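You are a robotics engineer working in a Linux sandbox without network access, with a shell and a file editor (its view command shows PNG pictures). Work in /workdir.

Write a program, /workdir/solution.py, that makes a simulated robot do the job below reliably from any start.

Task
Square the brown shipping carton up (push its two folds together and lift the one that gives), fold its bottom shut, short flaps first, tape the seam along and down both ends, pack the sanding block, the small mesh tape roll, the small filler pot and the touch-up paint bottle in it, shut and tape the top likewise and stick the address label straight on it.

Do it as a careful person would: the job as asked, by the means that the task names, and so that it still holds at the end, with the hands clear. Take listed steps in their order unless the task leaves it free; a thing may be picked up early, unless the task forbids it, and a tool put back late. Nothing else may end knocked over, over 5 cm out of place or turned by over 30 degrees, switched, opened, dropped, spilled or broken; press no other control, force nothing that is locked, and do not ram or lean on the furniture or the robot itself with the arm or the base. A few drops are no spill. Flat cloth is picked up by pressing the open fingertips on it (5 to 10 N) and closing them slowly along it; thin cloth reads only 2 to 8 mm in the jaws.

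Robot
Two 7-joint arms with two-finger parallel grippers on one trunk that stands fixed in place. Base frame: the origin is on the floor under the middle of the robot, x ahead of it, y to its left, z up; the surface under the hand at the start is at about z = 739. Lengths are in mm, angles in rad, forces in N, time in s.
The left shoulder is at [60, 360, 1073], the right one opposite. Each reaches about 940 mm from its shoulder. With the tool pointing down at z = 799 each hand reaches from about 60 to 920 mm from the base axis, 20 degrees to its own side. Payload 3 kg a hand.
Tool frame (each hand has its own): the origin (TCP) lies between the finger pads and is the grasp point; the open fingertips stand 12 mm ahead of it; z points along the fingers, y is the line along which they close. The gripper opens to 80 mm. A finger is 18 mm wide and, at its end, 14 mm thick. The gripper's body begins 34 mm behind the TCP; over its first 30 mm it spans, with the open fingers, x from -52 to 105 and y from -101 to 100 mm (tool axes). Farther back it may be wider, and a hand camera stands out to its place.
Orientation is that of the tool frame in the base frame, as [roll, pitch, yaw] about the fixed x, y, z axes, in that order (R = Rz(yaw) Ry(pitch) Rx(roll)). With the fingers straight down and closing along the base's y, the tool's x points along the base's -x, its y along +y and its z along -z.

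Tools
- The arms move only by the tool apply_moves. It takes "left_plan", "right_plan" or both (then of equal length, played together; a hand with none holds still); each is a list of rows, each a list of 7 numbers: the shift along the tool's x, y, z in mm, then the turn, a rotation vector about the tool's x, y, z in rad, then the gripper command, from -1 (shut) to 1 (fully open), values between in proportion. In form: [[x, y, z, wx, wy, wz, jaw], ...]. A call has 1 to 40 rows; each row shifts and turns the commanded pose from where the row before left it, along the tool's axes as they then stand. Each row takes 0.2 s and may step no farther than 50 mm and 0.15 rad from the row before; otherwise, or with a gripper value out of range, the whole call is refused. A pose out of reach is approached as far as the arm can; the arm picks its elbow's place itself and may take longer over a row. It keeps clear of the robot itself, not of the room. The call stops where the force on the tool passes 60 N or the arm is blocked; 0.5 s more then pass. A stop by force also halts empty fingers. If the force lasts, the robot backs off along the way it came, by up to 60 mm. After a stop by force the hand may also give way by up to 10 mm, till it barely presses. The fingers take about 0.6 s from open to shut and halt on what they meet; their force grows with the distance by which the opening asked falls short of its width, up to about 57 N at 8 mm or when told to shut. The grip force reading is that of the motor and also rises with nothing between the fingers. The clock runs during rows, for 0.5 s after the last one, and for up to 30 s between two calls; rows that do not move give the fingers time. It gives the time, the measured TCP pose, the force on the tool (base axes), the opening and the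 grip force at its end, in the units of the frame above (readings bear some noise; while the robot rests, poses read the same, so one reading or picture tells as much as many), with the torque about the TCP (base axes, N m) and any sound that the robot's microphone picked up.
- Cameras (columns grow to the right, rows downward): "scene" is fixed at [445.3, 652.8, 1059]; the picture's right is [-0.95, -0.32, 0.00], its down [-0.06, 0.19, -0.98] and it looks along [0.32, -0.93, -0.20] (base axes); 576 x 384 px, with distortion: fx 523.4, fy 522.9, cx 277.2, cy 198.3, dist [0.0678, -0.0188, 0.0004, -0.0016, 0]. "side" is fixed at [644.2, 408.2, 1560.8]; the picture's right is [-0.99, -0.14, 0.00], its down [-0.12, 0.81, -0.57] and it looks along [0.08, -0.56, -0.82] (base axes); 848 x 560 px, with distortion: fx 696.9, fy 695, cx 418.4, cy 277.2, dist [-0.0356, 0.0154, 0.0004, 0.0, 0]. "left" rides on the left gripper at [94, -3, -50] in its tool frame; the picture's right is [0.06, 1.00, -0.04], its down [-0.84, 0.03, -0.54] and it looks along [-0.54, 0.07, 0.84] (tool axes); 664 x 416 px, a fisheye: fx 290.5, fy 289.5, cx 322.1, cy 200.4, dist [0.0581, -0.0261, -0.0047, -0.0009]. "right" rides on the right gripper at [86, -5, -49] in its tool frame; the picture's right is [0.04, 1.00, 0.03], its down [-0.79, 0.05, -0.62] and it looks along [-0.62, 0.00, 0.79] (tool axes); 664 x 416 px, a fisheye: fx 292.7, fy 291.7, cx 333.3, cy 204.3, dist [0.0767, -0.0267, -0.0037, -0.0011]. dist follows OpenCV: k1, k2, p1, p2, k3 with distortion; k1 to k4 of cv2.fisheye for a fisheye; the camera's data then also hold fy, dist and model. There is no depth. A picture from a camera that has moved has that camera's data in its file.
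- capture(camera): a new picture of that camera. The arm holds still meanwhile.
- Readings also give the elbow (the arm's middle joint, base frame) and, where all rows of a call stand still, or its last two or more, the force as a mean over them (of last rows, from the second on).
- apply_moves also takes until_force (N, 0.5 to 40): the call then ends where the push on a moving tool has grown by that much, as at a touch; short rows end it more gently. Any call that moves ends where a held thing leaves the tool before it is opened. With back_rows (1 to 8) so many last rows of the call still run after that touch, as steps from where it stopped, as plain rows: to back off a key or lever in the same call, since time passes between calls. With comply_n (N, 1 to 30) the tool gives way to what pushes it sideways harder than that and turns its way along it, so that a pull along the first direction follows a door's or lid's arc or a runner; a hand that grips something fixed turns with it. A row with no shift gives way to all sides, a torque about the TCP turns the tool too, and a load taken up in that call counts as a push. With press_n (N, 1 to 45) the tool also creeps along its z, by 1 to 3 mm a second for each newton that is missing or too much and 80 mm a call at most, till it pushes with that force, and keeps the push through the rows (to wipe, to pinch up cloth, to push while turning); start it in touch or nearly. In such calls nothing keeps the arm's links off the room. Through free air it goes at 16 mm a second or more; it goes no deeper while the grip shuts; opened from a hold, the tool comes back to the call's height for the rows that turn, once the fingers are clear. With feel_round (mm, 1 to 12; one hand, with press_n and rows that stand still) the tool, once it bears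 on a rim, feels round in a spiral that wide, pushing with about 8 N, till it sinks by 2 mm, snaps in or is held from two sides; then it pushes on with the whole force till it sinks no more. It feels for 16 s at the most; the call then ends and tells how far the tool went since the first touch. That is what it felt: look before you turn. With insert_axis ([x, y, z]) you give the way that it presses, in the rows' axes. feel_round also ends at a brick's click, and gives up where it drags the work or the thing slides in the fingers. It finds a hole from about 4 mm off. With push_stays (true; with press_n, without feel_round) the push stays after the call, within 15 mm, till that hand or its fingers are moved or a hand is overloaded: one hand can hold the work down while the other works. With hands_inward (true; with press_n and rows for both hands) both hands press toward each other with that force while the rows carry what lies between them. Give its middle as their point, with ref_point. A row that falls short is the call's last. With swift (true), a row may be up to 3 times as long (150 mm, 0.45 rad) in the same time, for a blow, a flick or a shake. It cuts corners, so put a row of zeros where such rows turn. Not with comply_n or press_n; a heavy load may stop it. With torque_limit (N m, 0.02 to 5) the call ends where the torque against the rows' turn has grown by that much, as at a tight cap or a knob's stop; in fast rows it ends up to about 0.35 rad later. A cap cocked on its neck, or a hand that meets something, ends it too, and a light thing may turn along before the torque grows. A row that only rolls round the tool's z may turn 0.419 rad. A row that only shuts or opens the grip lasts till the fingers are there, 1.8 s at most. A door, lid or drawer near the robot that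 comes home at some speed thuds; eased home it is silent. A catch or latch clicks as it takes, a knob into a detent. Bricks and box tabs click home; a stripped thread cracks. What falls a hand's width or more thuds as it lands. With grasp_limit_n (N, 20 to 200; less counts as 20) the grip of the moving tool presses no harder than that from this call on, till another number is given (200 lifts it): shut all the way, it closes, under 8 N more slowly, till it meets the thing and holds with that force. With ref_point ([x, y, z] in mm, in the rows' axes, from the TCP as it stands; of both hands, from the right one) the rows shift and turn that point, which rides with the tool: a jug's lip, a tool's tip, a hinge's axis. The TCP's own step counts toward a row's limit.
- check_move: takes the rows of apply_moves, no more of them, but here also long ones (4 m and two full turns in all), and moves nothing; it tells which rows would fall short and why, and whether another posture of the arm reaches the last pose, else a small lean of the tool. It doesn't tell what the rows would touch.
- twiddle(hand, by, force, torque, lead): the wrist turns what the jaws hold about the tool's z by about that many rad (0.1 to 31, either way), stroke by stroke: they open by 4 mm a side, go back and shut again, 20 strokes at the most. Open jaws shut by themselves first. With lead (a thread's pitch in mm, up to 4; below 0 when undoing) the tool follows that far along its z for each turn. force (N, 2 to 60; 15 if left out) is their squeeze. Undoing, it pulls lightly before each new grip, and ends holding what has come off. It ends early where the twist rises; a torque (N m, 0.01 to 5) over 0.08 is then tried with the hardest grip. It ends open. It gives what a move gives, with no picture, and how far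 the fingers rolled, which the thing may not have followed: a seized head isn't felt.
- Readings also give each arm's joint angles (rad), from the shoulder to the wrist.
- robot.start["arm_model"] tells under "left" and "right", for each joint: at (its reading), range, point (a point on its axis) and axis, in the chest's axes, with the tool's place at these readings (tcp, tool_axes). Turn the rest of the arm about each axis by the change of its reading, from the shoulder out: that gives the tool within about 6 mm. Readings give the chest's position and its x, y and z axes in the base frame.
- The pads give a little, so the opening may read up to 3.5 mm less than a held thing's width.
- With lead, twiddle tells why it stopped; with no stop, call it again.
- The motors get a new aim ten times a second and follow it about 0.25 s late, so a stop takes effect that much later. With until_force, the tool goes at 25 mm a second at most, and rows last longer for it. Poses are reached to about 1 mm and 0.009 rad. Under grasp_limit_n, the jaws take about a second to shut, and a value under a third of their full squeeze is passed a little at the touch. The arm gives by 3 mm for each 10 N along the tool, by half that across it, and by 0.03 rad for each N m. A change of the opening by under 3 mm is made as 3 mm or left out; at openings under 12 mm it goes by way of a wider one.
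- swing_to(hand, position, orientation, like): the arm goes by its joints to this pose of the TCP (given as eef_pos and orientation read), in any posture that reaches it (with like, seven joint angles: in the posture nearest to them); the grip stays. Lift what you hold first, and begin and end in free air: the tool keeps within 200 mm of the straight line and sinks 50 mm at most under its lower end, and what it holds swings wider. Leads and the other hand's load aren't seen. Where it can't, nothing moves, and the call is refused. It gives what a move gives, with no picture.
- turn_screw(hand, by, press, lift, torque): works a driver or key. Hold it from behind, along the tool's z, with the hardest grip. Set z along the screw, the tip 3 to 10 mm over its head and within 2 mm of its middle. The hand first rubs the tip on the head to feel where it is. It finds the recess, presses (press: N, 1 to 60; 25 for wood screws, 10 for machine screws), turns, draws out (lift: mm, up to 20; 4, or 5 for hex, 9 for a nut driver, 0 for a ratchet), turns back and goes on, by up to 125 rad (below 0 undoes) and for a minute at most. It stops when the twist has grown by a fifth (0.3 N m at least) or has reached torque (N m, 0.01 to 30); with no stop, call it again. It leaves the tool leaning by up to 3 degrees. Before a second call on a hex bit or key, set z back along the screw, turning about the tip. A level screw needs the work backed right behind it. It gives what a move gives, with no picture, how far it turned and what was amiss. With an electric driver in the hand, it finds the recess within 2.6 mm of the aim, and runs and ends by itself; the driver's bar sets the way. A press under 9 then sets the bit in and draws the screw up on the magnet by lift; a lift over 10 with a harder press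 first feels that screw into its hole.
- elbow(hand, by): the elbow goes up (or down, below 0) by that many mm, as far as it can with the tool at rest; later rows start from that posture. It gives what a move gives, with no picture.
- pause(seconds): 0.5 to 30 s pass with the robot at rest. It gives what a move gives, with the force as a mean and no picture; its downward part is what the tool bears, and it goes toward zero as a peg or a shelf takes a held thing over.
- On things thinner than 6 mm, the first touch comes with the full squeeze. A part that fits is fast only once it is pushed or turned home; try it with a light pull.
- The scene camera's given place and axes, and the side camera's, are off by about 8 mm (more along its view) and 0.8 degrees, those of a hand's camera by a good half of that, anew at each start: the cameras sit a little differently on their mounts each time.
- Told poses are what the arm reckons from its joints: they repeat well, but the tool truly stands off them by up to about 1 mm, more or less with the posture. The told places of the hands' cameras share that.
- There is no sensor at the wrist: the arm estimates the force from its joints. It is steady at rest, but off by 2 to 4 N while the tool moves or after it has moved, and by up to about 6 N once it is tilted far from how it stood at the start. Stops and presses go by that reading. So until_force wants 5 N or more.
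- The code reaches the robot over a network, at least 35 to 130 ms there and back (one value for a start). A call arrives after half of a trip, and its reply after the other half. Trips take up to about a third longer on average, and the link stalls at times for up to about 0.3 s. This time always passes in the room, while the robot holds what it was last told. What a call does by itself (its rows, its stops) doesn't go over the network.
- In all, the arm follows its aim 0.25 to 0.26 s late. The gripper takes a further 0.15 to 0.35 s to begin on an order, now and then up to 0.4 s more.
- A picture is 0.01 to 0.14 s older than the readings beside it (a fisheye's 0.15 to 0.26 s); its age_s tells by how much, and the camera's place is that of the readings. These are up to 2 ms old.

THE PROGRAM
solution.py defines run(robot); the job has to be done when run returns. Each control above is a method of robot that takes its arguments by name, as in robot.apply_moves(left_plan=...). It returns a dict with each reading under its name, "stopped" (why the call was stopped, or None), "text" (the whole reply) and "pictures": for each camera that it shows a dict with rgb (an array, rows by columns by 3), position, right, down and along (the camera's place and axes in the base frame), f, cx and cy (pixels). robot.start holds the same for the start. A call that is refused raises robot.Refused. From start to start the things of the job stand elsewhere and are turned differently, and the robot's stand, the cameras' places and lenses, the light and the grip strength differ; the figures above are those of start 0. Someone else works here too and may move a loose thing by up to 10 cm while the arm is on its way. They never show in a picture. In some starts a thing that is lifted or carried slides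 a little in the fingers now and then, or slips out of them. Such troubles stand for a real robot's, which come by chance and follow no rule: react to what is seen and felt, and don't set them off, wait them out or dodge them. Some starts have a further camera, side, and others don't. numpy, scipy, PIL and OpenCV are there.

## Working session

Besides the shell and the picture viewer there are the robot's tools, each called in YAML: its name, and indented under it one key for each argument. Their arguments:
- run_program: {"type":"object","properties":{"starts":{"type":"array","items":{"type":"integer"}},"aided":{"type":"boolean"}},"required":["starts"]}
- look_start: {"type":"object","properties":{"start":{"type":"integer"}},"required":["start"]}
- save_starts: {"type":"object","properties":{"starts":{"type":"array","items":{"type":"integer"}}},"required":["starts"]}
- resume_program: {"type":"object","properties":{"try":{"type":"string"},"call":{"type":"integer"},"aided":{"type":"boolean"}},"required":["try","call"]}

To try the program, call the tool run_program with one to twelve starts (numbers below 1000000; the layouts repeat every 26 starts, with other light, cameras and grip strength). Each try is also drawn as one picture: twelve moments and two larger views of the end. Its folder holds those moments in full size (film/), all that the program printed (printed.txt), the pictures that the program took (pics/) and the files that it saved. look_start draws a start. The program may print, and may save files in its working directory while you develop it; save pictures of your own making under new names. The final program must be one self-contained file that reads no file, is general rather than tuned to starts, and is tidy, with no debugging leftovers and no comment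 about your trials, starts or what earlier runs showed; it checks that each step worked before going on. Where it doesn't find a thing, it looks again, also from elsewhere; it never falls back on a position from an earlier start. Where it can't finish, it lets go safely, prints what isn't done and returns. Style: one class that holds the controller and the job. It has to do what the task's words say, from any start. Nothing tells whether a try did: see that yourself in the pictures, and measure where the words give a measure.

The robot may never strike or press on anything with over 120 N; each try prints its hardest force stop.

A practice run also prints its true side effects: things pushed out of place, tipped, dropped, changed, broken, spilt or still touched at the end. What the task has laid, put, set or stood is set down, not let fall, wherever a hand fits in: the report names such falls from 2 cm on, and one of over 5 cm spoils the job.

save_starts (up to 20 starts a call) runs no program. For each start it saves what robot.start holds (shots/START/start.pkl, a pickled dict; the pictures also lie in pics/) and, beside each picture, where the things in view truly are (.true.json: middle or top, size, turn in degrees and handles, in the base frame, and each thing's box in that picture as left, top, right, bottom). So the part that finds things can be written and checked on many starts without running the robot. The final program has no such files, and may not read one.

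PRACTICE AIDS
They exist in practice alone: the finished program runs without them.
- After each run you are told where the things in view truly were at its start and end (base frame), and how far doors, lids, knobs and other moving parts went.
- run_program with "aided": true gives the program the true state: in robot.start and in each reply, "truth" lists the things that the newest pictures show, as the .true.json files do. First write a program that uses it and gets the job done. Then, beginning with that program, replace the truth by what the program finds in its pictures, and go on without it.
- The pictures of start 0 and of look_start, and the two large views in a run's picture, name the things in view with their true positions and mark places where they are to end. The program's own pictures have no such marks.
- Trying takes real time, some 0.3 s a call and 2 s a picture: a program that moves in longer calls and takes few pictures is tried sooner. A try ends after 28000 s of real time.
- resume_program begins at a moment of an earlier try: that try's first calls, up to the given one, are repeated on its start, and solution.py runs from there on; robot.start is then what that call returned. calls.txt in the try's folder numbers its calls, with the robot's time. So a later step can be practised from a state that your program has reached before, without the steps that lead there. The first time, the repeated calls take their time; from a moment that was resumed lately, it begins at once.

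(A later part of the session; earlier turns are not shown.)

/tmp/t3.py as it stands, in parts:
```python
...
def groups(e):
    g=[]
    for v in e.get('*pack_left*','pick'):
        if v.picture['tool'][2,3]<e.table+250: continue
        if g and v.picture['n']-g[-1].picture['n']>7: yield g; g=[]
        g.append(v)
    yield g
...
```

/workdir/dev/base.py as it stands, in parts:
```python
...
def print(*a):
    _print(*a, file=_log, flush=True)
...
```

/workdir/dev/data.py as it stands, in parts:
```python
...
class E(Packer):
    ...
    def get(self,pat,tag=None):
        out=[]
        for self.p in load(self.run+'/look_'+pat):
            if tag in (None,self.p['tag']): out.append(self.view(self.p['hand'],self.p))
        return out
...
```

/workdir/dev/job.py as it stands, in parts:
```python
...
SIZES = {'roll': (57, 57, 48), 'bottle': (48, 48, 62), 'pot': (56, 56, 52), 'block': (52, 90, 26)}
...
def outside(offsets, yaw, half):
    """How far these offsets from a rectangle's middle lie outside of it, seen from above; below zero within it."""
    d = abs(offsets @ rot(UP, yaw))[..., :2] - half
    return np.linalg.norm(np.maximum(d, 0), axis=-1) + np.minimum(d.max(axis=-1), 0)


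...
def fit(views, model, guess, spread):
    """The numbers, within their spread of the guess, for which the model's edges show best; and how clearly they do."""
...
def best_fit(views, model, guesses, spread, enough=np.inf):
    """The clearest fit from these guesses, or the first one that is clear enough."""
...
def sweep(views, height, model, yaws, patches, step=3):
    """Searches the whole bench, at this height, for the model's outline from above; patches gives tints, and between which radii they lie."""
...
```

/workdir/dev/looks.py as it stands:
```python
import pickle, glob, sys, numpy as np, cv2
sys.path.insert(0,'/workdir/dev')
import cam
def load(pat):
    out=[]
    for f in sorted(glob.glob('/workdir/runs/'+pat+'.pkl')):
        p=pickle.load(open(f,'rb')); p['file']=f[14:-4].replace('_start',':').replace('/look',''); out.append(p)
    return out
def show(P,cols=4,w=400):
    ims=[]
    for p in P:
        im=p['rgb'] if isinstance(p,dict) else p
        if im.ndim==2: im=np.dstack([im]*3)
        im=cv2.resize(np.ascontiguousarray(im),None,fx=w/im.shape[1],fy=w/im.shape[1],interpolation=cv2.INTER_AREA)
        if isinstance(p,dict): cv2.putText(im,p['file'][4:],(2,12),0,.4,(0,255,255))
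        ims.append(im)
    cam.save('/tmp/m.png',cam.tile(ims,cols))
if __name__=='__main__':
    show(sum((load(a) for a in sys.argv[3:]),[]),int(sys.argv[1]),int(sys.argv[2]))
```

```bash
cd /workdir && sed -n '/== pack/,$p' runs/090_start20807/log.txt | grep -E "block|LET GO|MISS|==|STOP|ODD" | cut -c1-200 | sed 's/  */ /g' | tail -42
```

```text
 ODD short fetch_gun:865 go:1187 right : row 1 (row 1: the arm is stretched; short by 10.0 mm and 0.105 rad; no clear posture reaches the last
 ODD short fetch_gun:865 go:1187 right : row 1 (row 1: the arm is stretched; short by 9.0 mm and 0.105 rad; no clear posture reaches the last 
 ODD short fetch_gun:865 go:1187 right : row 1 (row 1: the arm is stretched; short by 12.0 mm and 0.122 rad; no clear posture reaches the last
 ODD short fetch_gun:865 go:1187 right : row 1 (row 1: the arm is stretched; short by 12.0 mm and 0.122 rad; no clear posture reaches the last
 ODD short fetch_gun:865 go:1187 right : row 1 (row 1: the arm is stretched; short by 13.0 mm and 0.14 rad; no clear posture reaches the last 
1004 fetch_gun:865 L -1,-2,2 R 1,0,-4 | c=-17,19,62 y-21 tilt83 th88 gun -34,18,-1 roller 323,213,157 MISS right 9,-2,-16 0.19 q [ 0. 1.2 -0.4 0.4 0.1 2. -0.5]
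 ODD short fetch_gun:868 go:1187 right : row 1, 2, 3, 4, 5, 6, 7, 8 (row 1: the arm is stretched; short by 9.0 mm and 0.07 rad; another postur
 ODD short fetch_gun:868 go:1187 right : row 1, 2, 3, 4, 5, 6, 7 (row 1: the arm is stretched; short by 18.0 mm and 0.14 rad; another posture 
 ODD short fetch_gun:868 go:1187 right : row 1, 2, 3, 4, 5, 6, 8 (row 1: the arm is stretched; short by 17.0 mm and 0.14 rad; another posture 
 ODD short fetch_gun:868 go:1187 right : row 1, 2, 3, 4, 5 (row 1: the arm is stretched; short by 18.0 mm and 0.14 rad; another posture of the
 ODD short fetch_gun:868 go:1187 right : row 1, 2, 3, 4, 5, 7 (row 1: the arm is stretched; short by 17.0 mm and 0.14 rad; another posture of 
 ODD short fetch_gun:868 go:1187 right : row 1, 2, 3, 4, 5 (row 1: the arm is stretched; short by 17.0 mm and 0.14 rad; another posture of the
 ODD short fetch_gun:868 go:1187 right : row 1, 2, 3, 4, 5 (row 1: the arm is stretched; short by 16.0 mm and 0.14 rad; another posture of the
 ODD short fetch_gun:868 go:1187 right : row 1, 2, 3, 4, 5 (row 1: the arm is stretched; short by 17.0 mm and 0.14 rad; another posture of the
 ODD short fetch_gun:868 go:1187 right : row 1, 2, 3, 4, 5 (row 1: the arm is stretched; short by 17.0 mm and 0.14 rad; another posture of the
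 ODD short fetch_gun:868 go:1187 right : row 1, 2, 3, 4, 5 (row 1: the arm is stretched; short by 18.0 mm and 0.14 rad; another posture of the
 ODD short fetch_gun:868 go:1187 right : row 1, 2, 3, 4, 5 (row 1: the arm is stretched; short by 17.0 mm and 0.14 rad; another posture of the
 ODD short fetch_gun:868 go:1187 right : row 1, 2, 3, 4, 5 (row 1: the arm is stretched; short by 17.0 mm and 0.14 rad; another posture of the
 ODD short fetch_gun:868 go:1187 right : row 1, 2, 3, 4, 5 (row 1: the arm is stretched; short by 18.0 mm and 0.14 rad; another posture of the
 ODD short fetch_gun:868 go:1187 right : row 1, 2, 3, 4, 5 (row 1: the arm is stretched; short by 17.0 mm and 0.14 rad; no clear posture reach
 ODD short fetch_gun:868 go:1187 right : row 1, 2, 3, 4, 5 (row 1: the arm is stretched; short by 17.0 mm and 0.14 rad; no clear posture reach
 ODD short fetch_gun:868 go:1187 right : row 1, 2, 3, 4 (row 1: the arm is stretched; short by 17.0 mm and 0.14 rad; no clear posture reaches 
 ODD short fetch_gun:868 go:1187 right : row 1, 2, 3 (row 1: the arm is stretched; short by 17.0 mm and 0.14 rad; no clear posture reaches the
 ODD short fetch_gun:868 go:1187 right : row 1, 2 (row 1: the arm is stretched; short by 17.0 mm and 0.14 rad; no clear posture reaches the la
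 ODD short fetch_gun:868 go:1187 right : row 1 (row 1: the arm is stretched; short by 16.0 mm and 0.122 rad; no clear posture reaches the last
 ODD short fetch_gun:868 go:1187 right : row 1 (row 1: the arm is stretched; short by 17.0 mm and 0.14 rad; no clear posture reaches the last 
 ODD short fetch_gun:868 go:1187 right : row 1 (row 1: the arm is stretched; short by 16.0 mm and 0.14 rad; no clear posture reaches the last 
 ODD short fetch_gun:868 go:1187 right : row 1 (row 1: the arm is stretched; short by 16.0 mm and 0.122 rad; no clear posture reaches the last
 ODD short fetch_gun:868 go:1187 right : row 1 (row 1: the arm is stretched; short by 17.0 mm and 0.14 rad; no clear posture reaches the last 
1052 STOP fetch_gun:868 L -2,-2,1 R 0,1,-3 | c=-17,19,62 y-21 tilt83 th88 gun -35,17,0 roller 313,182,176 
LET GO a pose is out of reach
 ODD short let_go:291 go:1187 right : row 2, 3, 4, 5, 6, 7 (row 2: the arm is stretched; short by 17.0 mm and 0.0 rad; no clear posture rea
 ODD short let_go:291 go:1187 right : row 1, 2, 3, 4, 5 (row 1: the arm is stretched; short by 33.0 mm and 0.0 rad; no clear posture reache
 ODD short let_go:291 go:1187 right : row 1, 2, 3, 4 (row 1: the arm is stretched; short by 45.0 mm and 0.0 rad; no clear posture reaches t
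 ODD short let_go:291 go:1187 right : row 1, 2, 3 (row 1: the arm is stretched; short by 45.0 mm and 0.0 rad; no clear posture reaches the 
 ODD short let_go:291 go:1187 right : row 1, 2 (row 1: the arm is stretched; short by 45.0 mm and 0.0 rad; no clear posture reaches the las
 ODD short let_go:291 go:1187 right : row 1 (row 1: the arm is stretched; short by 46.0 mm and 0.0 rad; no clear posture reaches the last p
 ODD short let_go:291 go:1187 right : row 1 (row 1: the arm is stretched; short by 46.0 mm and 0.0 rad; no clear posture reaches the last p
 ODD short let_go:291 go:1187 right : row 1 (row 1: the arm is stretched; short by 46.0 mm and 0.0 rad; no clear posture reaches the last p
 ODD short let_go:291 go:1187 right : row 1 (row 1: the arm is stretched; short by 45.0 mm and 0.0 rad; no clear posture reaches the last p
 ODD short let_go:291 go:1187 right : row 1 (row 1: the arm is stretched; short by 46.0 mm and 0.0 rad; no clear posture reaches the last p
1072 STOP let_go:291 L 0,-1,4 R 1,1,-4 | c=-17,19,62 y-21 tilt83 th88 gun -34,17,0 roller 348,174,175 
```

```bash
cd /workdir && sed -n '/== pack/,$p' runs/090_start20807/log.txt | grep -v "ODD short" | awk '/drop block|block/{f=1} f' | grep -n -E "block|LET GO|==|STOP|ODD|tilt" | cut -c1-180 | sed 's/  */ /g' | sed -n 8,48p
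```

```text
71: ODD good bottle [-0.3 0.5] lying q1.04/1.35 s0.04/0.09
73: see good block [-0. 0.2] q0.10/0.32 s0.46/0.23
95: see good block [ 0.6 -0.4] q0.08/0.45 s0.35/0.18
104:460 STOP pick:1019 L 0,-1,0 R 0,-2,-1 | c=1,-2,52 y0 th88 pot -134,-34,28 t0 [heard: thud]
105:LET GO test drop
118: see good block [-0. 0.2] q0.09/0.32 s0.45/0.23
141: see good block [ 0.6 -0.4] q0.08/0.54 s0.35/0.18
143:537 pick:1007 L 2,-2,3 R -1,-1,0 | c=0,-1,52 y0 th88 block -423,-121,20 t0 
144: ODD confirm block [ 49.7 -78. -5.6] q0.04 
145:LET GO the block is not where it was
157: see good block [ 0.5 -0. ] q0.17/0.53 s0.39/0.20
160: see confirm block [-0.5 -0.3 -0.2] q0.80 
164:582 pick:1014 L 1,0,1 R 0,-1,-2 | c=0,-1,52 y0 th88 block -423,-122,89 t0 gripl 44/16 
166:588 STOP pick:1019 L 1,-2,2 R 0,0,-1 | c=1,-1,52 y0 th88 block -236,-81,24 t90 [heard: thud]
167:LET GO test drop
179: ODD good block [ 0.6 -0.1] lying q0.03/1.35 s0.22/0.26
182: see confirm block [ 0.8 0.8 -0.1] q0.89 
186:631 pick:1014 L 0,-4,0 R 0,-1,0 | c=0,-1,52 y0 th88 block -238,-81,93 t90 gripl 24/15 
188:635 pick:1019 L 0,-2,0 R 0,-2,-1 | c=1,-1,52 y0 th88 block -89,-4,261 t90 gripl 24/16 
190:637 stow:1038 L -1,-2,1 R 0,-2,0 | c=1,-1,52 y0 th88 block -33,-3,105 t90 
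191:639 stow:1039 L -1,-1,3 R 0,-2,0 | c=1,-1,52 y0 th88 block -33,-3,84 t90 10 (left hand): the force on the tool changed by as much as 
195:== fold2 t=806
205:666 fold_long:813 L -6,-5,17 R -1,0,2 | c=0,-1,52 y0 th88 t:90,90,88,0 block -32,-3,82 t90 
208:672 fold_long:817 L 2,-1,3 R -3,-2,-3 | c=0,-1,52 y0 th88 t:89,89,50,43 block -28,-3,84 t90 
209:== seal2 t=845
231:716 shut:885 L 3,-2,20 R -5,2,-9 | c=-1,-1,52 y0 th88 t:90,90,87,88 gun -33,18,0 roller 220,120,280 block -27,-4,81 t90 
236:728 tape:914 L 1,-1,1 R -3,2,11 | w=-88,-3,52 y0 th88 gun -33,17,1 roller 0,80,120 block -27,-1,82 t90 
237:730 tape:915 L -3,-5,22 R -4,2,7 | w=-88,-3,52 y0 tilt89 th88 gun -34,17,0 roller 0,80,119 
239:734 tape:919 L -3,-4,21 R -4,-8,-7 | w=-88,-3,52 y0 tilt89 th88 gun -34,17,0 roller -3,-135,88 [heard: rip, rip]
240:736 roll_on:896 L -3,-4,22 R -4,-11,-8 | w=-88,-3,52 y0 tilt89 th88 gun -33,17,0 roller -3,-134,58 [heard: rip]
241:738 tape:923 L -4,-5,22 R -4,-4,-9 | w=-88,-3,52 y0 tilt89 th88 gun -34,17,0 roller 0,-135,58 [heard: snap]
242:740 tape:924 L -4,-5,21 R -4,2,-9 | w=-88,-3,52 y0 tilt89 th88 gun -33,16,0 roller 0,-160,62 
243:742 tape:925 L 1,-4,2 R -5,2,-9 | w=-95,-3,52 y0 tilt81 th88 b:90,90,81,90 gun -34,17,0 roller 250,-4,202 pot -33,-1,34 t9 bottle 7,23,44 t89 roll 23,-58,46 t9 block -39,-2,86 
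244:744 tape:926 L 0,-1,3 R -4,1,-9 | c=-9,0,64 y0 tilt81 th88 gun -34,17,0 roller 250,-4,202 
245:746 return_gun:871 L 1,-1,2 R 0,0,-4 | c=-9,0,64 y0 tilt81 th88 gun -33,18,0 roller 168,298,33 
246:748 return_gun:873 L 1,-2,2 R 1,0,-4 | c=-9,0,64 y0 tilt81 th88 
247:750 return_gun:874 L 1,-2,2 R 0,-1,-1 | c=-9,0,64 y0 tilt81 th88 
248:752 return_gun:875 L 1,-1,0 R -1,0,-2 | w=-95,-3,52 y0 tilt81 th88 
249:754 inspect_tape:932 L 0,-2,2 R -1,-2,-2 | c=-9,0,64 y0 tilt81 th88 
250:759 locate:574 L 0,-2,2 R -1,-1,-2 | c=-9,0,64 y0 tilt81 th88 
251:764 locate:574 L 1,-3,4 R -2,-2,-2 | c=-9,0,64 y0 tilt81 th88 
```

View /workdir/runs/090_start20807/film.png

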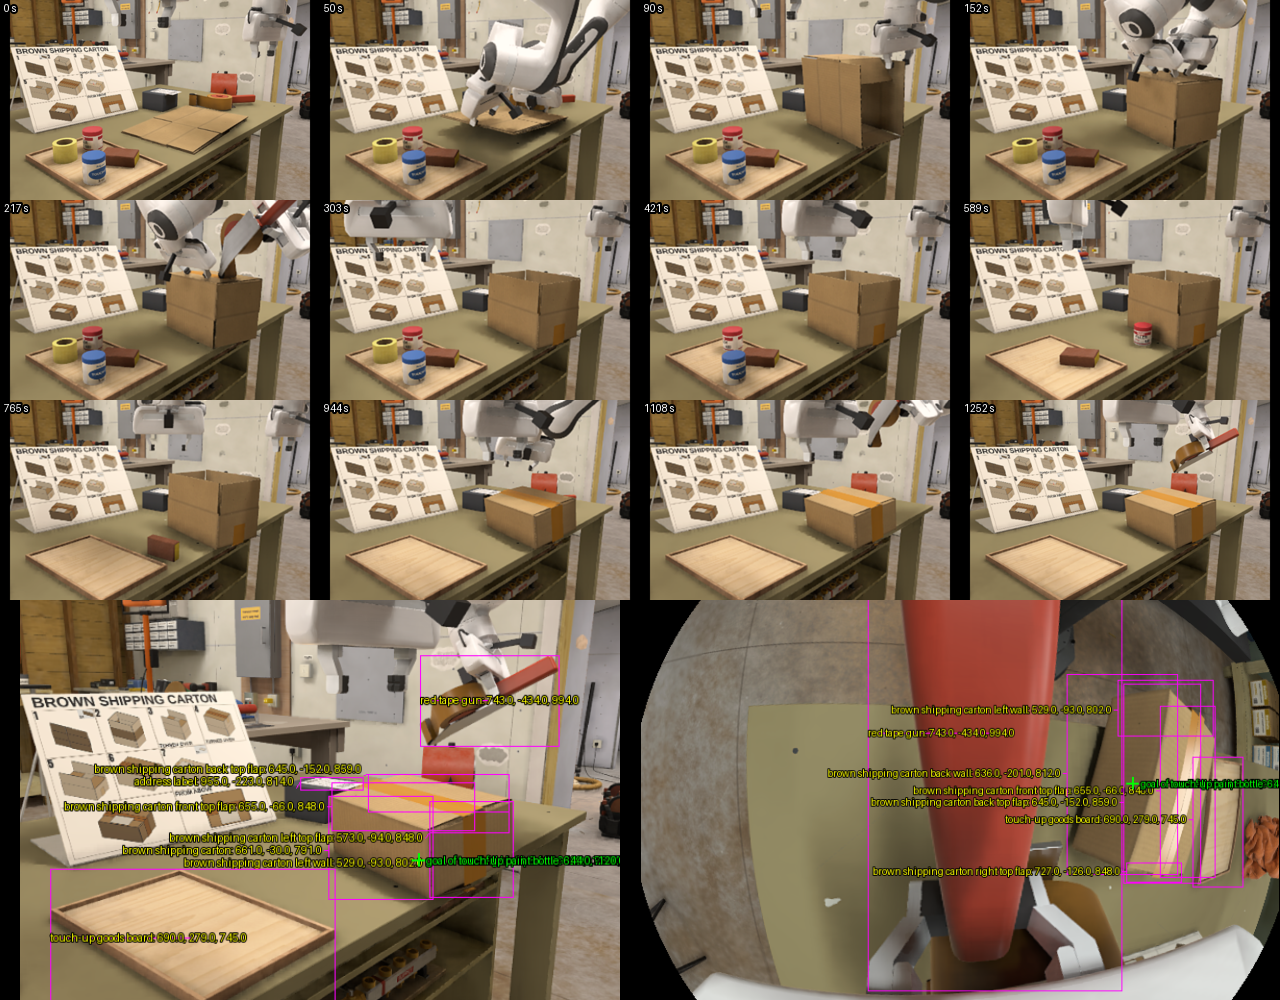

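```bash
cd /workdir && sed -n '/== seal /,/== turn_over/p' runs/090_start31211/log.txt | grep -E "gun|LET GO" | cut -c1-170 | sed 's/  */ /g' | head -44; echo; grep -h "good .*lying\|ODD good" runs/08[89]_*/log.txt runs/090_*/log.txt | sed 's/  */ /g' | head -50
```

```text
169 fetch_gun:851 L -1,1,-1 R 1,0,0 | c=2,-3,136 y0 th88 
 see find tape gun [1.8 1.1 0.6] q0.89 s0.25
173 fetch_gun:858 L -1,1,-1 R 2,2,1 | c=2,-3,136 y0 th88 
 see confirm tape gun [1.8 1.4 0.5] q0.69 
177 fetch_gun:860 L 0,0,0 R -1,-1,0 | c=2,-3,136 y0 th88 
179 fetch_gun:861 L 0,0,-1 R 1,-1,1 | c=2,-3,136 y0 th88 
181 fetch_gun:862 L -1,0,-1 R 0,-2,0 | c=2,-3,136 y0 th88 gripr 22/30 
183 STOP fetch_gun:865 L 1,-1,-2 R -1,-1,-1 | c=2,-3,136 y0 th88 gun -60,-10,95 roller 534,155,68 9 (right hand): the held thing left the tool; the commanded 
LET GO stopped in row 9 (right hand): the held thing left the tool; the commanded pose is now the measured one
195 fetch_gun:851 L 0,-1,0 R 2,-2,0 | c=2,-3,136 y0 th88 
199 fetch_gun:855 L 0,0,0 R 0,1,-1 | c=2,-3,136 y0 th88 
203 fetch_gun:855 L 0,0,0 R 2,1,-1 | c=2,-3,136 y0 th88 
 see find tape gun [-0.5 1.9 -0. ] q0.87 s0.25
207 fetch_gun:858 L 1,0,0 R 2,-1,0 | c=2,-3,136 y0 th88 
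 see confirm tape gun [0.5 2.3 0.2] q0.67 
211 fetch_gun:860 L 1,0,0 R 1,0,0 | c=2,-3,136 y0 th88 
213 fetch_gun:861 L 1,0,0 R 1,2,3 | c=2,-3,136 y0 th88 
215 fetch_gun:862 L 1,0,0 R 1,1,2 | c=2,-3,136 y0 th88 gripr 22/30 
217 STOP fetch_gun:865 L 0,0,0 R 0,0,1 | c=2,-3,136 y0 th88 gun -45,17,48 roller 553,137,38 6 (right hand): the held thing left the tool; the commanded 
LET GO stopped in row 6 (right hand): the held thing left the tool; the commanded pose is now the measured one
229 fetch_gun:851 L 0,-1,-2 R 0,0,1 | c=2,-3,136 y0 th88 
233 fetch_gun:855 L -1,-1,-1 R 0,-1,-1 | c=2,-3,136 y0 th88 
237 fetch_gun:855 L 0,-1,0 R 2,1,-2 | c=2,-3,136 y0 th88 
 see find tape gun [1.3 0.6 0.2] q0.81 s0.22
241 fetch_gun:858 L 0,1,0 R 3,-1,0 | c=2,-3,136 y0 th88 
 see confirm tape gun [1.4 0.9 0.1] q0.69 
245 fetch_gun:860 L 0,0,-1 R 1,-1,1 | c=2,-3,136 y0 th88 
247 fetch_gun:861 L 0,1,-1 R 1,0,0 | c=2,-3,136 y0 th88 
249 fetch_gun:862 L 0,0,-1 R 1,-3,4 | c=2,-3,136 y0 th88 gripr 22/30 
251 STOP fetch_gun:865 L 0,0,-1 R 0,-1,1 | c=2,-3,136 y0 th88 gun -47,14,58 roller 550,132,40 6 (right hand): the held thing left the tool; the commanded 
LET GO stopped in row 6 (right hand): the held thing left the tool; the commanded pose is now the measured one
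263 fetch_gun:851 L 2,1,-1 R 2,-1,-1 | c=2,-3,136 y0 th88 
267 fetch_gun:855 L 1,1,0 R 0,1,-1 | c=2,-3,136 y0 th88 
271 fetch_gun:855 L 1,0,0 R 2,0,1 | c=2,-3,136 y0 th88 
 see find tape gun [0.6 1.9 0.8] q0.81 s0.29
275 fetch_gun:858 L 0,-1,0 R 3,0,1 | c=2,-3,136 y0 th88 
 see confirm tape gun [1.7 1.8 0.9] q0.69 
279 fetch_gun:860 L 0,-1,-1 R 1,0,0 | c=2,-3,136 y0 th88 
281 fetch_gun:861 L 0,-1,-1 R 1,2,0 | c=2,-3,136 y0 th88 
283 fetch_gun:862 L 0,-1,-1 R 1,1,1 | c=2,-3,136 y0 th88 gripr 22/30 
285 fetch_gun:865 L 0,-1,-1 R 2,0,-4 | c=2,-3,136 y0 th88 gun -33,17,1 roller 344,212,172 gripr 22/30 
289 fetch_gun:868 L 0,-1,0 R -2,-2,-6 | c=2,-3,136 y0 th88 gun -33,17,1 roller 220,121,281 gripr 22/31 
291 shut:881 L 0,-1,0 R -2,-2,-6 | c=2,-3,136 y0 th88 gun -33,17,1 roller 220,121,280 
 see carton shut ('left',) c=-1,-2,136 y0 th88 gun q0.71

 ODD good pot [ 0.3 -0.1] lying q0.89/1.31 s0.07/0.09
 ODD good bottle [12.9 -3.4] q0.12/0.34 s0.07/0.06
 ODD good pot [ -54. -205.] q0.23/0.41 s0.02/0.03
 ODD good bottle [ 1.1 -2.5] lying q0.75/1.16 s0.05/0.11
 ODD good bottle [691.8 164.7] lying q0.27/0.63 s0.02/0.02
 ODD good pot [164.1 269.1] lying q0.12/0.22 s0.02/0.01
 ODD good pot [149.3 279.2] lying q0.32/0.65 s0.02/0.02
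 ODD good pot [163.9 267.5] lying q0.37/0.98 s0.01/0.01
 ODD good pot [159.7 266.7] lying q0.19/0.32 s0.02/0.01
 ODD good bottle [-0.3 0.5] lying q1.04/1.35 s0.04/0.09
 ODD good block [ 0.6 -0.1] lying q0.03/1.35 s0.22/0.26
 ODD good bottle [0.5 1.2] lying q1.14/1.15 s0.06/0.11
 ODD good pot [290.1 216.7] lying q0.36/0.75 s0.01/0.02
 ODD good pot [291.9 224.9] lying q0.34/0.61 s0.02/0.03
 ODD good pot [466.5 -35.8] lying q0.32/0.65 s0.02/0.02
 ODD good pot [463.6 -61.5] lying q0.29/0.75 s0.02/0.02
 ODD good pot [467.1 -35.9] lying q0.24/0.66 s0.02/0.03
 ODD good bottle [14.7 -3.6] q0.25/0.40 s0.05/0.07
 ODD good bottle [14.2 -3.6] q0.10/0.34 s0.06/0.07
```

```bash
cd /workdir/dev && cat data.py && ls *.py && nproc
```

```text
import sys, os; sys.path.insert(0,'/workdir/dev')
from looks import *
from job import *
np.set_printoptions(precision=1,suppress=True,linewidth=200)
class E(Packer):
    def __init__(self, run):
        self.run=run; f='/workdir/runs/%s/mount.npy'%run
        st=pickle.load(open(sorted(glob.glob('/workdir/runs/%s/look_*'%run))[-1],'rb'))['state']
        self.mount=st.get('mount') or dict(zip(HANDS,np.load(f))); self.table=st['table']; self.goods=dict.fromkeys(SIZES)
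    def at(self,h): return self.p['tool']
    def gap(self,h): return self.p['gap']
    def get(self,pat,tag=None):
        out=[]
        for self.p in load(self.run+'/look_'+pat):
            if tag in (None,self.p['tag']): out.append(self.view(self.p['hand'],self.p))
        return out
RUNS=['060_start27','060_start29','060_start31','060_start33','060_start34','060_start37','058_start38']
def draw(v,strokes,col=(0,255,255),im=None,z=1):
    if im is None: im=cv2.resize((v.picture['rgb']*(.6+.4*v.clear[...,None])).astype(np.uint8),None,fx=z,fy=z,interpolation=cv2.INTER_CUBIC)
    for a,b in pixels(v,strokes):
        if np.isfinite([a,b]).all() and abs(a-b).max()<200: cv2.line(im,tuple((((a+.5)*z-.5)*16).astype(int).tolist()),tuple(((((a+b)/2+.5)*z-.5)*16).astype(int).tolist()),col,1,cv2.LINE_AA,4)
    return im
def wrap(a,m=360): return (a+m/2)%m-m/2
base.py
body.py
c1.py
c10.py
c2.py
c3.py
c4.py
c5.py
c6.py
c7.py
c8.py
c9.py
cam.py
data.py
dry.py
e1.py
e2.py
e3.py
e4.py
e5.py
e6.py
e7.py
e8.py
e9.py
ed.py
extra.py
eye_old.py
h6.py
job.py
job_073.py
job_076.py
job_085.py
job_aided.py
k1.py
kin.py
looks.py
plain.py
tapes.py
verify.py
wrap.py
wrap_aided.py
z1.py
z2.py
z3.py
z4.py
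2
```

```bash
cd /workdir/dev && cat > c11.py <<'EOF'
"""all four hypotheses of find_good on the pick looks of the test-drop runs"""
from data import *
N={'block': 'sanding block', 'roll': 'small mesh tape roll', 'pot': 'small filler pot', 'bottle': 'touch-up paint bottle'}
rows=[]
for run in sys.argv[1:]:
    e=E(run); st=pickle.load(open(glob.glob('/workdir/runs/%s/after_*.pkl'%run)[0],'rb')); e.tray=st['tray']
    V=e.get('*pack_left*','pick'); groups=[]
    for v in V:
        if v.picture['tool'][2,3]-e.table<230: continue
        if groups and v.picture['n']-groups[-1][-1].picture['n']<=6: groups[-1].append(v)
        else: groups.append([v])
    for views in groups:
        T=views[-1].picture['T']
        for name in ('bottle','pot'):
            t=T[N[name]]; c=np.array(t['centre']); C=views[-1].picture['state']
            if outside(c-C['centre'],C['yaw'],[124,89])<0: continue
            s='%s %d %s tilt%d z%d:'%(run[:3]+run[9:],views[-1].picture['n'],name,t['tilt'],c[2]-e.table)
            for white,lying in itertools.product((0,1),(0,1)):
                size, circular, model = SIZES[name][::-1 if lying else 1], not lying, partial(e.good_edges, name, lying)
                patches = {'white': (0, 20), name: (0, 45)} if white else {name: (0, 20)}
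                guess, score = sweep(views, e.table + 6 + size[2] / (1 + lying), model, [0] if circular else range(0, 180, 6), patches)
                if score<=.02: s+='  -- '; continue
                if lying: guess, _ = best_fit(views, model, [[*guess[:2], yaw] for yaw in range(0, 180, 20)], [24, 24, 14])
                numbers, clarity = fit(views, model, [*guess, 0, 0, 0], [10, 10, 8, 8, 10, 8])
                s+=' | s%.3f q%.2f e%d'%(score,clarity,np.hypot(*(numbers[:2]-c[:2])))
            print(s,flush=True)
EOF
export OMP_NUM_THREADS=1; (timeout 560 python3 c11.py 088_start18206 088_start20807 088_start24 088_start31211 089_start24 > /tmp/a.txt 2>&1 &) ; timeout 560 python3 c11.py 090_start13 090_start16 090_start22 090_start20807 090_start31211 > /tmp/b.txt 2>&1; sleep 5; cat /tmp/a.txt /tmp/b.txt | wc -l; cat /tmp/a.txt /tmp/b.txt | grep -v "tilt0 "
```

```text
149
08820807 468 pot tilt89 z25: | s0.063 q0.20 e40 | s0.066 q1.30 e0 | s0.071 q0.53 e8 | s0.094 q1.31 e0
08924 396 bottle tilt180 z30: | s0.025 q1.35 e1  --  | s0.072 q1.34 e0 | s0.039 q0.38 e12
09013 462 bottle tilt89 z22: | s0.059 q0.27 e21 | s0.130 q1.14 e2 | s0.052 q0.28 e21 | s0.112 q1.16 e2
09016 399 bottle tilt89 z-718:  --   --   --   -- 
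09016 428 bottle tilt89 z-718:  --   --  | s0.021 q0.24 e544 | s0.022 q0.63 e711
09016 475 bottle tilt89 z-718:  --   --   --   -- 
09016 504 bottle tilt89 z-718:  --   --   --   -- 
09016 533 bottle tilt89 z-718:  --   --   --   -- 
09016 554 bottle tilt89 z-718:  --   --   --   -- 
09016 603 bottle tilt89 z-718:  --   --   --   -- 
09016 603 pot tilt89 z-714: | s0.026 q0.10 e314 | s0.055 q0.46 e315  --   -- 
09016 638 bottle tilt89 z-718:  --   --  | s0.021 q0.25 e543 | s0.022 q0.65 e712
09016 638 pot tilt89 z-714:  --  | s0.051 q0.43 e316  --   -- 
09016 679 bottle tilt89 z-718:  --   --   --   -- 
09016 679 pot tilt89 z-714: | s0.021 q0.17 e301 | s0.048 q0.53 e313  --   -- 
09016 720 bottle tilt89 z-718:  --   --   --   -- 
09016 720 pot tilt89 z-714: | s0.027 q0.13 e311 | s0.057 q0.40 e314  --   -- 
09016 749 bottle tilt89 z-718:  --   --   --   -- 
09016 749 pot tilt89 z-714:  --  | s0.050 q0.48 e310  --   -- 
09016 782 bottle tilt89 z-718:  --   --   --   -- 
09016 782 pot tilt89 z-714:  --  | s0.049 q0.43 e319  --   -- 
09016 831 bottle tilt89 z-718:  --   --   --   -- 
09016 831 pot tilt89 z-714: | s0.022 q0.26 e69 | s0.048 q0.42 e67  --   -- 
09022 425 bottle tilt89 z23: | s0.072 q0.34 e17 | s0.151 q1.15 e1 | s0.056 q0.34 e11 | s0.105 q1.15 e1
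09022 515 pot tilt180 z-713: | s0.044 q0.05 e337 | s0.098 q0.46 e362  --   -- 
09022 550 pot tilt180 z-713: | s0.040 q0.15 e350 | s0.106 q0.55 e368 | s0.021 q0.28 e446 | s0.034 q0.61 e469
09022 591 pot tilt180 z-713: | s0.039 q0.08 e337 | s0.085 q0.52 e368  --  | s0.024 q0.65 e467
09022 636 pot tilt180 z-713: | s0.043 q0.08 e358 | s0.104 q0.38 e363  --  | s0.025 q0.75 e467
09022 679 pot tilt180 z-713: | s0.037 q0.13 e348 | s0.099 q0.55 e368  --  | s0.029 q0.66 e468
09022 716 pot tilt180 z-713: | s0.029 q0.09 e511 | s0.088 q0.56 e368  --   -- 
09022 765 pot tilt180 z-713: | s0.036 q0.24 e128 | s0.078 q0.38 e130  --  | s0.020 q0.73 e465
09020807 399 bottle tilt90 z22: | s0.047 q0.26 e23 | s0.124 q1.36 e0 | s0.036 q0.26 e23 | s0.090 q1.35 e0
09031211 558 bottle tilt89 z-719:  --   --   --   -- 
09031211 590 bottle tilt89 z-719:  --   --   --   -- 
09031211 622 bottle tilt89 z-719:  --   --   --   -- 
09031211 654 bottle tilt89 z-719:  --   --   --   -- 
09031211 686 bottle tilt89 z-719:  --   --   --   -- 
09031211 710 bottle tilt89 z-719:  --   --   --   -- 
09031211 762 bottle tilt89 z-719:  --   --   --   -- 
09031211 803 bottle tilt89 z-719:  --   --   --   -- 
09031211 852 bottle tilt89 z-719:  --   --   --   -- 
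09031211 903 bottle tilt89 z-719:  --   --   --   -- 
09031211 942 bottle tilt89 z-719:  --   --   --   -- 
09031211 981 bottle tilt89 z-719:  --   --   --   -- 
```

```bash
cd /workdir/dev && cat /tmp/a.txt /tmp/b.txt | grep "tilt0 " | python3 -c "
import sys,re
R=[]
for l in sys.stdin:
    h=re.findall(r'(--)|s([\d.]+) q([-\d.]+) e(\d+)',l)
    h=[None if x[0] else tuple(map(float,x[1:])) for x in h]
    R.append((l.split(':')[0],h))
import numpy as np
print(len(R),'true score',np.percentile([h[0][0] for _,h in R],[0,5,50]),'clarity',np.percentile([h[0][1] for _,h in R],[0,5,50]),'err',max(h[0][2] for _,h in R))
for n,h in R:
    if h[0][1]<.75 or any(x and x[1]>.6*h[0][1] for x in h[1:]): print(n,h)
"; grep -h "good" /workdir/runs/087_*/log.txt | grep ODD | head
```

```text
105 true score [0.231 0.28  0.472] clarity [0.7  0.73 1.05] err 3.0
08818206 251 bottle tilt0 z34 [(0.383, 0.98, 0.0), (0.129, 0.45, 19.0), (0.034, 1.0, 0.0), (0.043, 0.49, 22.0)]
08818206 335 bottle tilt0 z34 [(0.379, 0.98, 0.0), (0.132, 0.45, 19.0), (0.034, 0.98, 0.0), (0.043, 0.51, 21.0)]
08818206 381 bottle tilt0 z34 [(0.436, 1.03, 0.0), (0.161, 0.38, 15.0), (0.042, 1.04, 1.0), (0.068, 0.39, 16.0)]
08820807 300 bottle tilt0 z34 [(0.535, 1.06, 1.0), (0.14, 0.27, 10.0), (0.044, 1.09, 0.0), (0.053, 0.36, 33.0)]
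08820807 384 bottle tilt0 z34 [(0.53, 1.15, 0.0), (0.141, 0.24, 9.0), (0.04, 1.12, 0.0), (0.051, 0.29, 9.0)]
08824 254 bottle tilt0 z36 [(0.442, 0.89, 0.0), (0.122, 0.39, 22.0), (0.035, 0.9, 0.0), (0.043, 0.31, 13.0)]
08824 300 bottle tilt0 z36 [(0.584, 0.97, 0.0), (0.118, 0.21, 22.0), (0.044, 0.97, 0.0), (0.044, 0.21, 22.0)]
08824 338 bottle tilt0 z36 [(0.439, 0.9, 0.0), (0.124, 0.36, 11.0), (0.036, 0.9, 0.0), (0.041, 0.36, 11.0)]
08824 384 bottle tilt0 z36 [(0.582, 1.01, 0.0), (0.144, 0.25, 4.0), (0.044, 1.03, 0.0), (0.043, 0.29, 28.0)]
08831211 287 bottle tilt0 z37 [(0.539, 0.7, 1.0), (0.125, 0.25, 48.0), (0.052, 0.71, 1.0), (0.044, 0.31, 14.0)]
08831211 333 bottle tilt0 z37 [(0.59, 0.72, 3.0), (0.099, 0.24, 30.0), (0.061, 0.71, 3.0), (0.049, 0.23, 29.0)]
08831211 357 bottle tilt0 z37 [(0.653, 0.78, 2.0), (0.123, 0.23, 15.0), (0.06, 0.78, 1.0), (0.049, 0.16, 30.0)]
08831211 381 bottle tilt0 z37 [(0.572, 0.74, 2.0), (0.103, 0.34, 19.0), (0.061, 0.74, 3.0), (0.046, 0.34, 20.0)]
08831211 405 bottle tilt0 z37 [(0.6, 0.72, 3.0), (0.125, 0.25, 19.0), (0.063, 0.71, 2.0), (0.056, 0.28, 20.0)]
08831211 429 bottle tilt0 z37 [(0.631, 0.76, 2.0), (0.11, 0.28, 19.0), (0.067, 0.76, 1.0), (0.051, 0.28, 19.0)]
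08831211 445 bottle tilt0 z37 [(0.539, 0.73, 2.0), (0.116, 0.36, 27.0), (0.052, 0.74, 2.0), (0.049, 0.3, 17.0)]
08831211 445 pot tilt0 z30 [(0.515, 0.71, 0.0), (0.236, 0.38, 6.0), None, (0.043, 0.39, 7.0)]
08924 303 bottle tilt0 z36 [(0.579, 0.99, 0.0), (0.116, 0.3, 12.0), (0.044, 0.98, 0.0), (0.043, 0.2, 23.0)]
08924 344 bottle tilt0 z36 [(0.439, 0.91, 0.0), (0.126, 0.38, 22.0), (0.035, 0.91, 0.0), (0.043, 0.31, 12.0)]
08924 396 pot tilt0 z32 [(0.528, 1.07, 0.0), (0.191, 0.4, 3.0), (0.02, 1.31, 212.0), (0.03, 0.41, 5.0)]
08924 545 pot tilt0 z26 [(0.458, 1.13, 0.0), (0.271, 0.49, 1.0), (0.02, 0.79, 258.0), (0.028, 0.48, 0.0)]
09013 323 bottle tilt0 z35 [(0.454, 1.05, 1.0), (0.142, 0.42, 32.0), (0.042, 1.04, 1.0), (0.048, 0.25, 11.0)]
09013 323 pot tilt0 z30 [(0.331, 1.16, 1.0), (0.168, 0.45, 4.0), (0.022, 0.8, 1.0), (0.024, 0.41, 10.0)]
09013 372 bottle tilt0 z35 [(0.58, 1.05, 1.0), (0.187, 0.25, 25.0), (0.054, 1.05, 1.0), (0.058, 0.24, 9.0)]
09013 372 pot tilt0 z30 [(0.51, 1.22, 0.0), (0.266, 0.47, 2.0), (0.023, 0.83, 67.0), (0.03, 0.41, 2.0)]
09013 413 bottle tilt0 z35 [(0.454, 1.05, 1.0), (0.145, 0.43, 31.0), (0.039, 1.04, 1.0), (0.05, 0.27, 12.0)]
09016 260 bottle tilt0 z36 [(0.507, 0.95, 0.0), (0.173, 0.33, 27.0), (0.043, 0.96, 0.0), (0.05, 0.33, 27.0)]
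09016 309 bottle tilt0 z36 [(0.564, 1.02, 1.0), (0.131, 0.27, 8.0), (0.052, 1.02, 1.0), (0.056, 0.28, 8.0)]
09016 350 bottle tilt0 z36 [(0.5, 0.98, 0.0), (0.172, 0.34, 26.0), (0.043, 0.95, 0.0), (0.05, 0.35, 27.0)]
09022 260 bottle tilt0 z36 [(0.509, 0.94, 0.0), (0.178, 0.41, 4.0), (0.036, 0.93, 0.0), (0.057, 0.41, 3.0)]
09022 309 bottle tilt0 z36 [(0.64, 1.02, 0.0), (0.2, 0.21, 25.0), (0.05, 1.01, 0.0), (0.058, 0.21, 25.0)]
09022 376 bottle tilt0 z36 [(0.502, 0.98, 0.0), (0.181, 0.4, 3.0), (0.035, 0.97, 0.0), (0.057, 0.4, 3.0)]
09020807 260 bottle tilt0 z34 [(0.46, 1.17, 0.0), (0.189, 0.29, 11.0), (0.034, 1.15, 0.0), (0.055, 0.3, 12.0)]
09020807 309 bottle tilt0 z34 [(0.515, 1.12, 0.0), (0.146, 0.31, 10.0), (0.044, 1.09, 1.0), (0.054, 0.3, 10.0)]
09031211 393 bottle tilt0 z37 [(0.544, 0.73, 1.0), (0.119, 0.25, 22.0), (0.051, 0.73, 2.0), (0.044, 0.3, 13.0)]
09031211 442 bottle tilt0 z37 [(0.592, 0.71, 1.0), (0.091, 0.25, 32.0), (0.058, 0.7, 1.0), (0.049, 0.27, 23.0)]
09031211 509 bottle tilt0 z37 [(0.544, 0.74, 1.0), (0.116, 0.31, 19.0), (0.05, 0.74, 1.0), (0.049, 0.3, 16.0)]
  ODD good bottle [0.6 0.1] lying q0.92/1.26 s0.08/0.12
  ODD good pot [45.9 63.9] lying q0.42/0.48 s0.04/0.06
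  ODD good pot [49.4 62.6] lying q0.48/0.61 s0.05/0.06
  ODD good roll [-0.  0.] lying q0.70/0.89 s0.24/0.27
  ODD good pot [240.2 187.5] lying q0.65/0.97 s0.01/0.02
  ODD good pot [240.5 220.6] lying q0.20/1.00 s0.01/0.02
  ODD good bottle [14.6 -3.5]  q0.28/0.36 s0.53/0.23
  ODD good bottle [1.9 0.1] lying q0.74/0.99 s0.08/0.19
```

```bash
cd /workdir/dev && export OMP_NUM_THREADS=1; (timeout 560 python3 c11.py 087_start18206 087_start20807 > /tmp/a2.txt 2>&1 &) ; timeout 560 python3 c11.py 087_start24 087_start31211 > /tmp/b2.txt 2>&1; sleep 20; cat /tmp/a2.txt /tmp/b2.txt | grep -v "tilt0 " | grep -v "z-7"; cat plain.py
```

```text
08718206 421 bottle tilt89 z25: | s0.080 q0.31 e8 | s0.123 q1.26 e0 | s0.066 q0.31 e8 | s0.109 q1.28 e0
08718206 497 pot tilt89 z35: | s0.056 q0.51 e2 | s0.056 q0.58 e78 | s0.079 q0.53 e1 | s0.092 q1.04 e0
08718206 525 pot tilt89 z35: | s0.039 q0.34 e2 | s0.057 q0.48 e78 | s0.064 q0.34 e0 | s0.085 q1.07 e0
08718206 553 pot tilt89 z35: | s0.047 q0.53 e3 | s0.049 q0.52 e77 | s0.066 q0.53 e2 | s0.078 q1.03 e1
08718206 581 pot tilt89 z35: | s0.052 q0.46 e1 | s0.059 q0.61 e79 | s0.080 q0.45 e1 | s0.096 q0.95 e0
08718206 601 pot tilt89 z35: | s0.034 q0.31 e6 | s0.049 q0.55 e79 | s0.055 q0.30 e3 | s0.070 q0.93 e1
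08718206 643 pot tilt89 z35: | s0.060 q0.57 e2 | s0.050 q0.48 e175 | s0.074 q0.56 e1 | s0.084 q1.08 e0
08718206 669 pot tilt89 z35: | s0.050 q0.43 e1 | s0.045 q0.39 e173 | s0.061 q0.43 e1 | s0.080 q1.11 e0
08718206 703 pot tilt89 z35: | s0.051 q0.60 e2 | s0.053 q0.60 e213 | s0.059 q0.60 e3 | s0.071 q1.03 e0
08718206 737 pot tilt89 z35: | s0.059 q0.50 e1 | s0.045 q1.03 e0 | s0.074 q0.51 e1 | s0.093 q1.03 e0
08724 370 bottle tilt180 z30: | s0.023 q1.22 e1  --  | s0.063 q1.22 e1 | s0.034 q0.48 e2
08724 394 bottle tilt180 z30:  --   --  | s0.045 q1.24 e0 | s0.040 q0.52 e6
08724 418 bottle tilt180 z30: | s0.025 q1.50 e0  --  | s0.074 q1.50 e0 | s0.037 q0.54 e8
08724 442 bottle tilt180 z30: | s0.025 q1.29 e1  --  | s0.068 q1.29 e1 | s0.034 q0.34 e9
08724 458 bottle tilt180 z30:  --   --   --  | s0.026 q0.70 e8
08724 500 bottle tilt180 z30: | s0.026 q1.21 e1  --  | s0.071 q1.21 e1 | s0.037 q0.45 e1
08724 524 bottle tilt180 z30:  --   --  | s0.048 q1.24 e1 | s0.040 q0.32 e4
08724 552 bottle tilt180 z30: | s0.025 q1.49 e0  --  | s0.075 q1.49 e0 | s0.037 q0.52 e7
08724 576 bottle tilt180 z30: | s0.023 q1.23 e1  --  | s0.061 q1.23 e1 | s0.030 q0.35 e3
08724 596 bottle tilt180 z30:  --   --   --  | s0.026 q0.69 e8
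08724 638 bottle tilt180 z30: | s0.022 q1.21 e1  --  | s0.062 q1.24 e1 | s0.034 q0.39 e5
08724 672 bottle tilt180 z30:  --   --  | s0.043 q1.25 e0 | s0.037 q0.33 e5
08724 698 bottle tilt180 z30: | s0.023 q1.48 e0  --  | s0.070 q1.48 e0 | s0.038 q0.55 e7
08724 726 bottle tilt180 z30: | s0.022 q1.25 e0  --  | s0.059 q1.25 e0 | s0.032 q0.42 e5
08731211 441 bottle tilt89 z21: | s0.079 q0.17 e13 | s0.188 q0.99 e1 | s0.057 q0.15 e13 | s0.120 q0.98 e1
"""Views from the pictures of an unaided run."""
import sys, glob, json, os; sys.path.insert(0, '/workdir/dev')
from job import *
from data import draw
np.set_printoptions(precision=1, suppress=True, linewidth=200)
class U(Packer):
    def __init__(self, run):
        self.dir = '/workdir/runs/%s/pics/' % run
        self.names = sorted((os.path.basename(p)[:-4] for p in glob.glob(self.dir + '*.png') if '000_' not in p), key=lambda p: int(p.split('_')[0]))
        self.mount = {h: np.zeros(6) for h in HANDS}; self.table = 739.; self.attempt = 0
        self.rel = {h: np.linalg.inv(self.cam(self.pic(n))) @ self.lookout(*at) for h, n, at in zip(HANDS, self.names, ((520, 250, 280), (520, -450, 280)))}
        self.queue = list(self.names)
    def pic(self, n): return dict(json.load(open(self.dir + n + '.json')), rgb=cv2.imread(self.dir + n + '.png')[..., ::-1].copy())
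    def cam(self, p): return pose(np.array(p['position']), np.column_stack([p[k] for k in ('right', 'down', 'along')]))
    def at(self, h): return self.cam(self.p) @ self.rel[h]
    def gap(self, h): return 80
    def go(self, *a, **k): pass
    def get(self, n):
        self.p = self.pic(n); return self.view(n.split('_')[1], self.p)
    def look(self, *hands): return [self.get(self.queue.pop(0)) for _ in hands]
```

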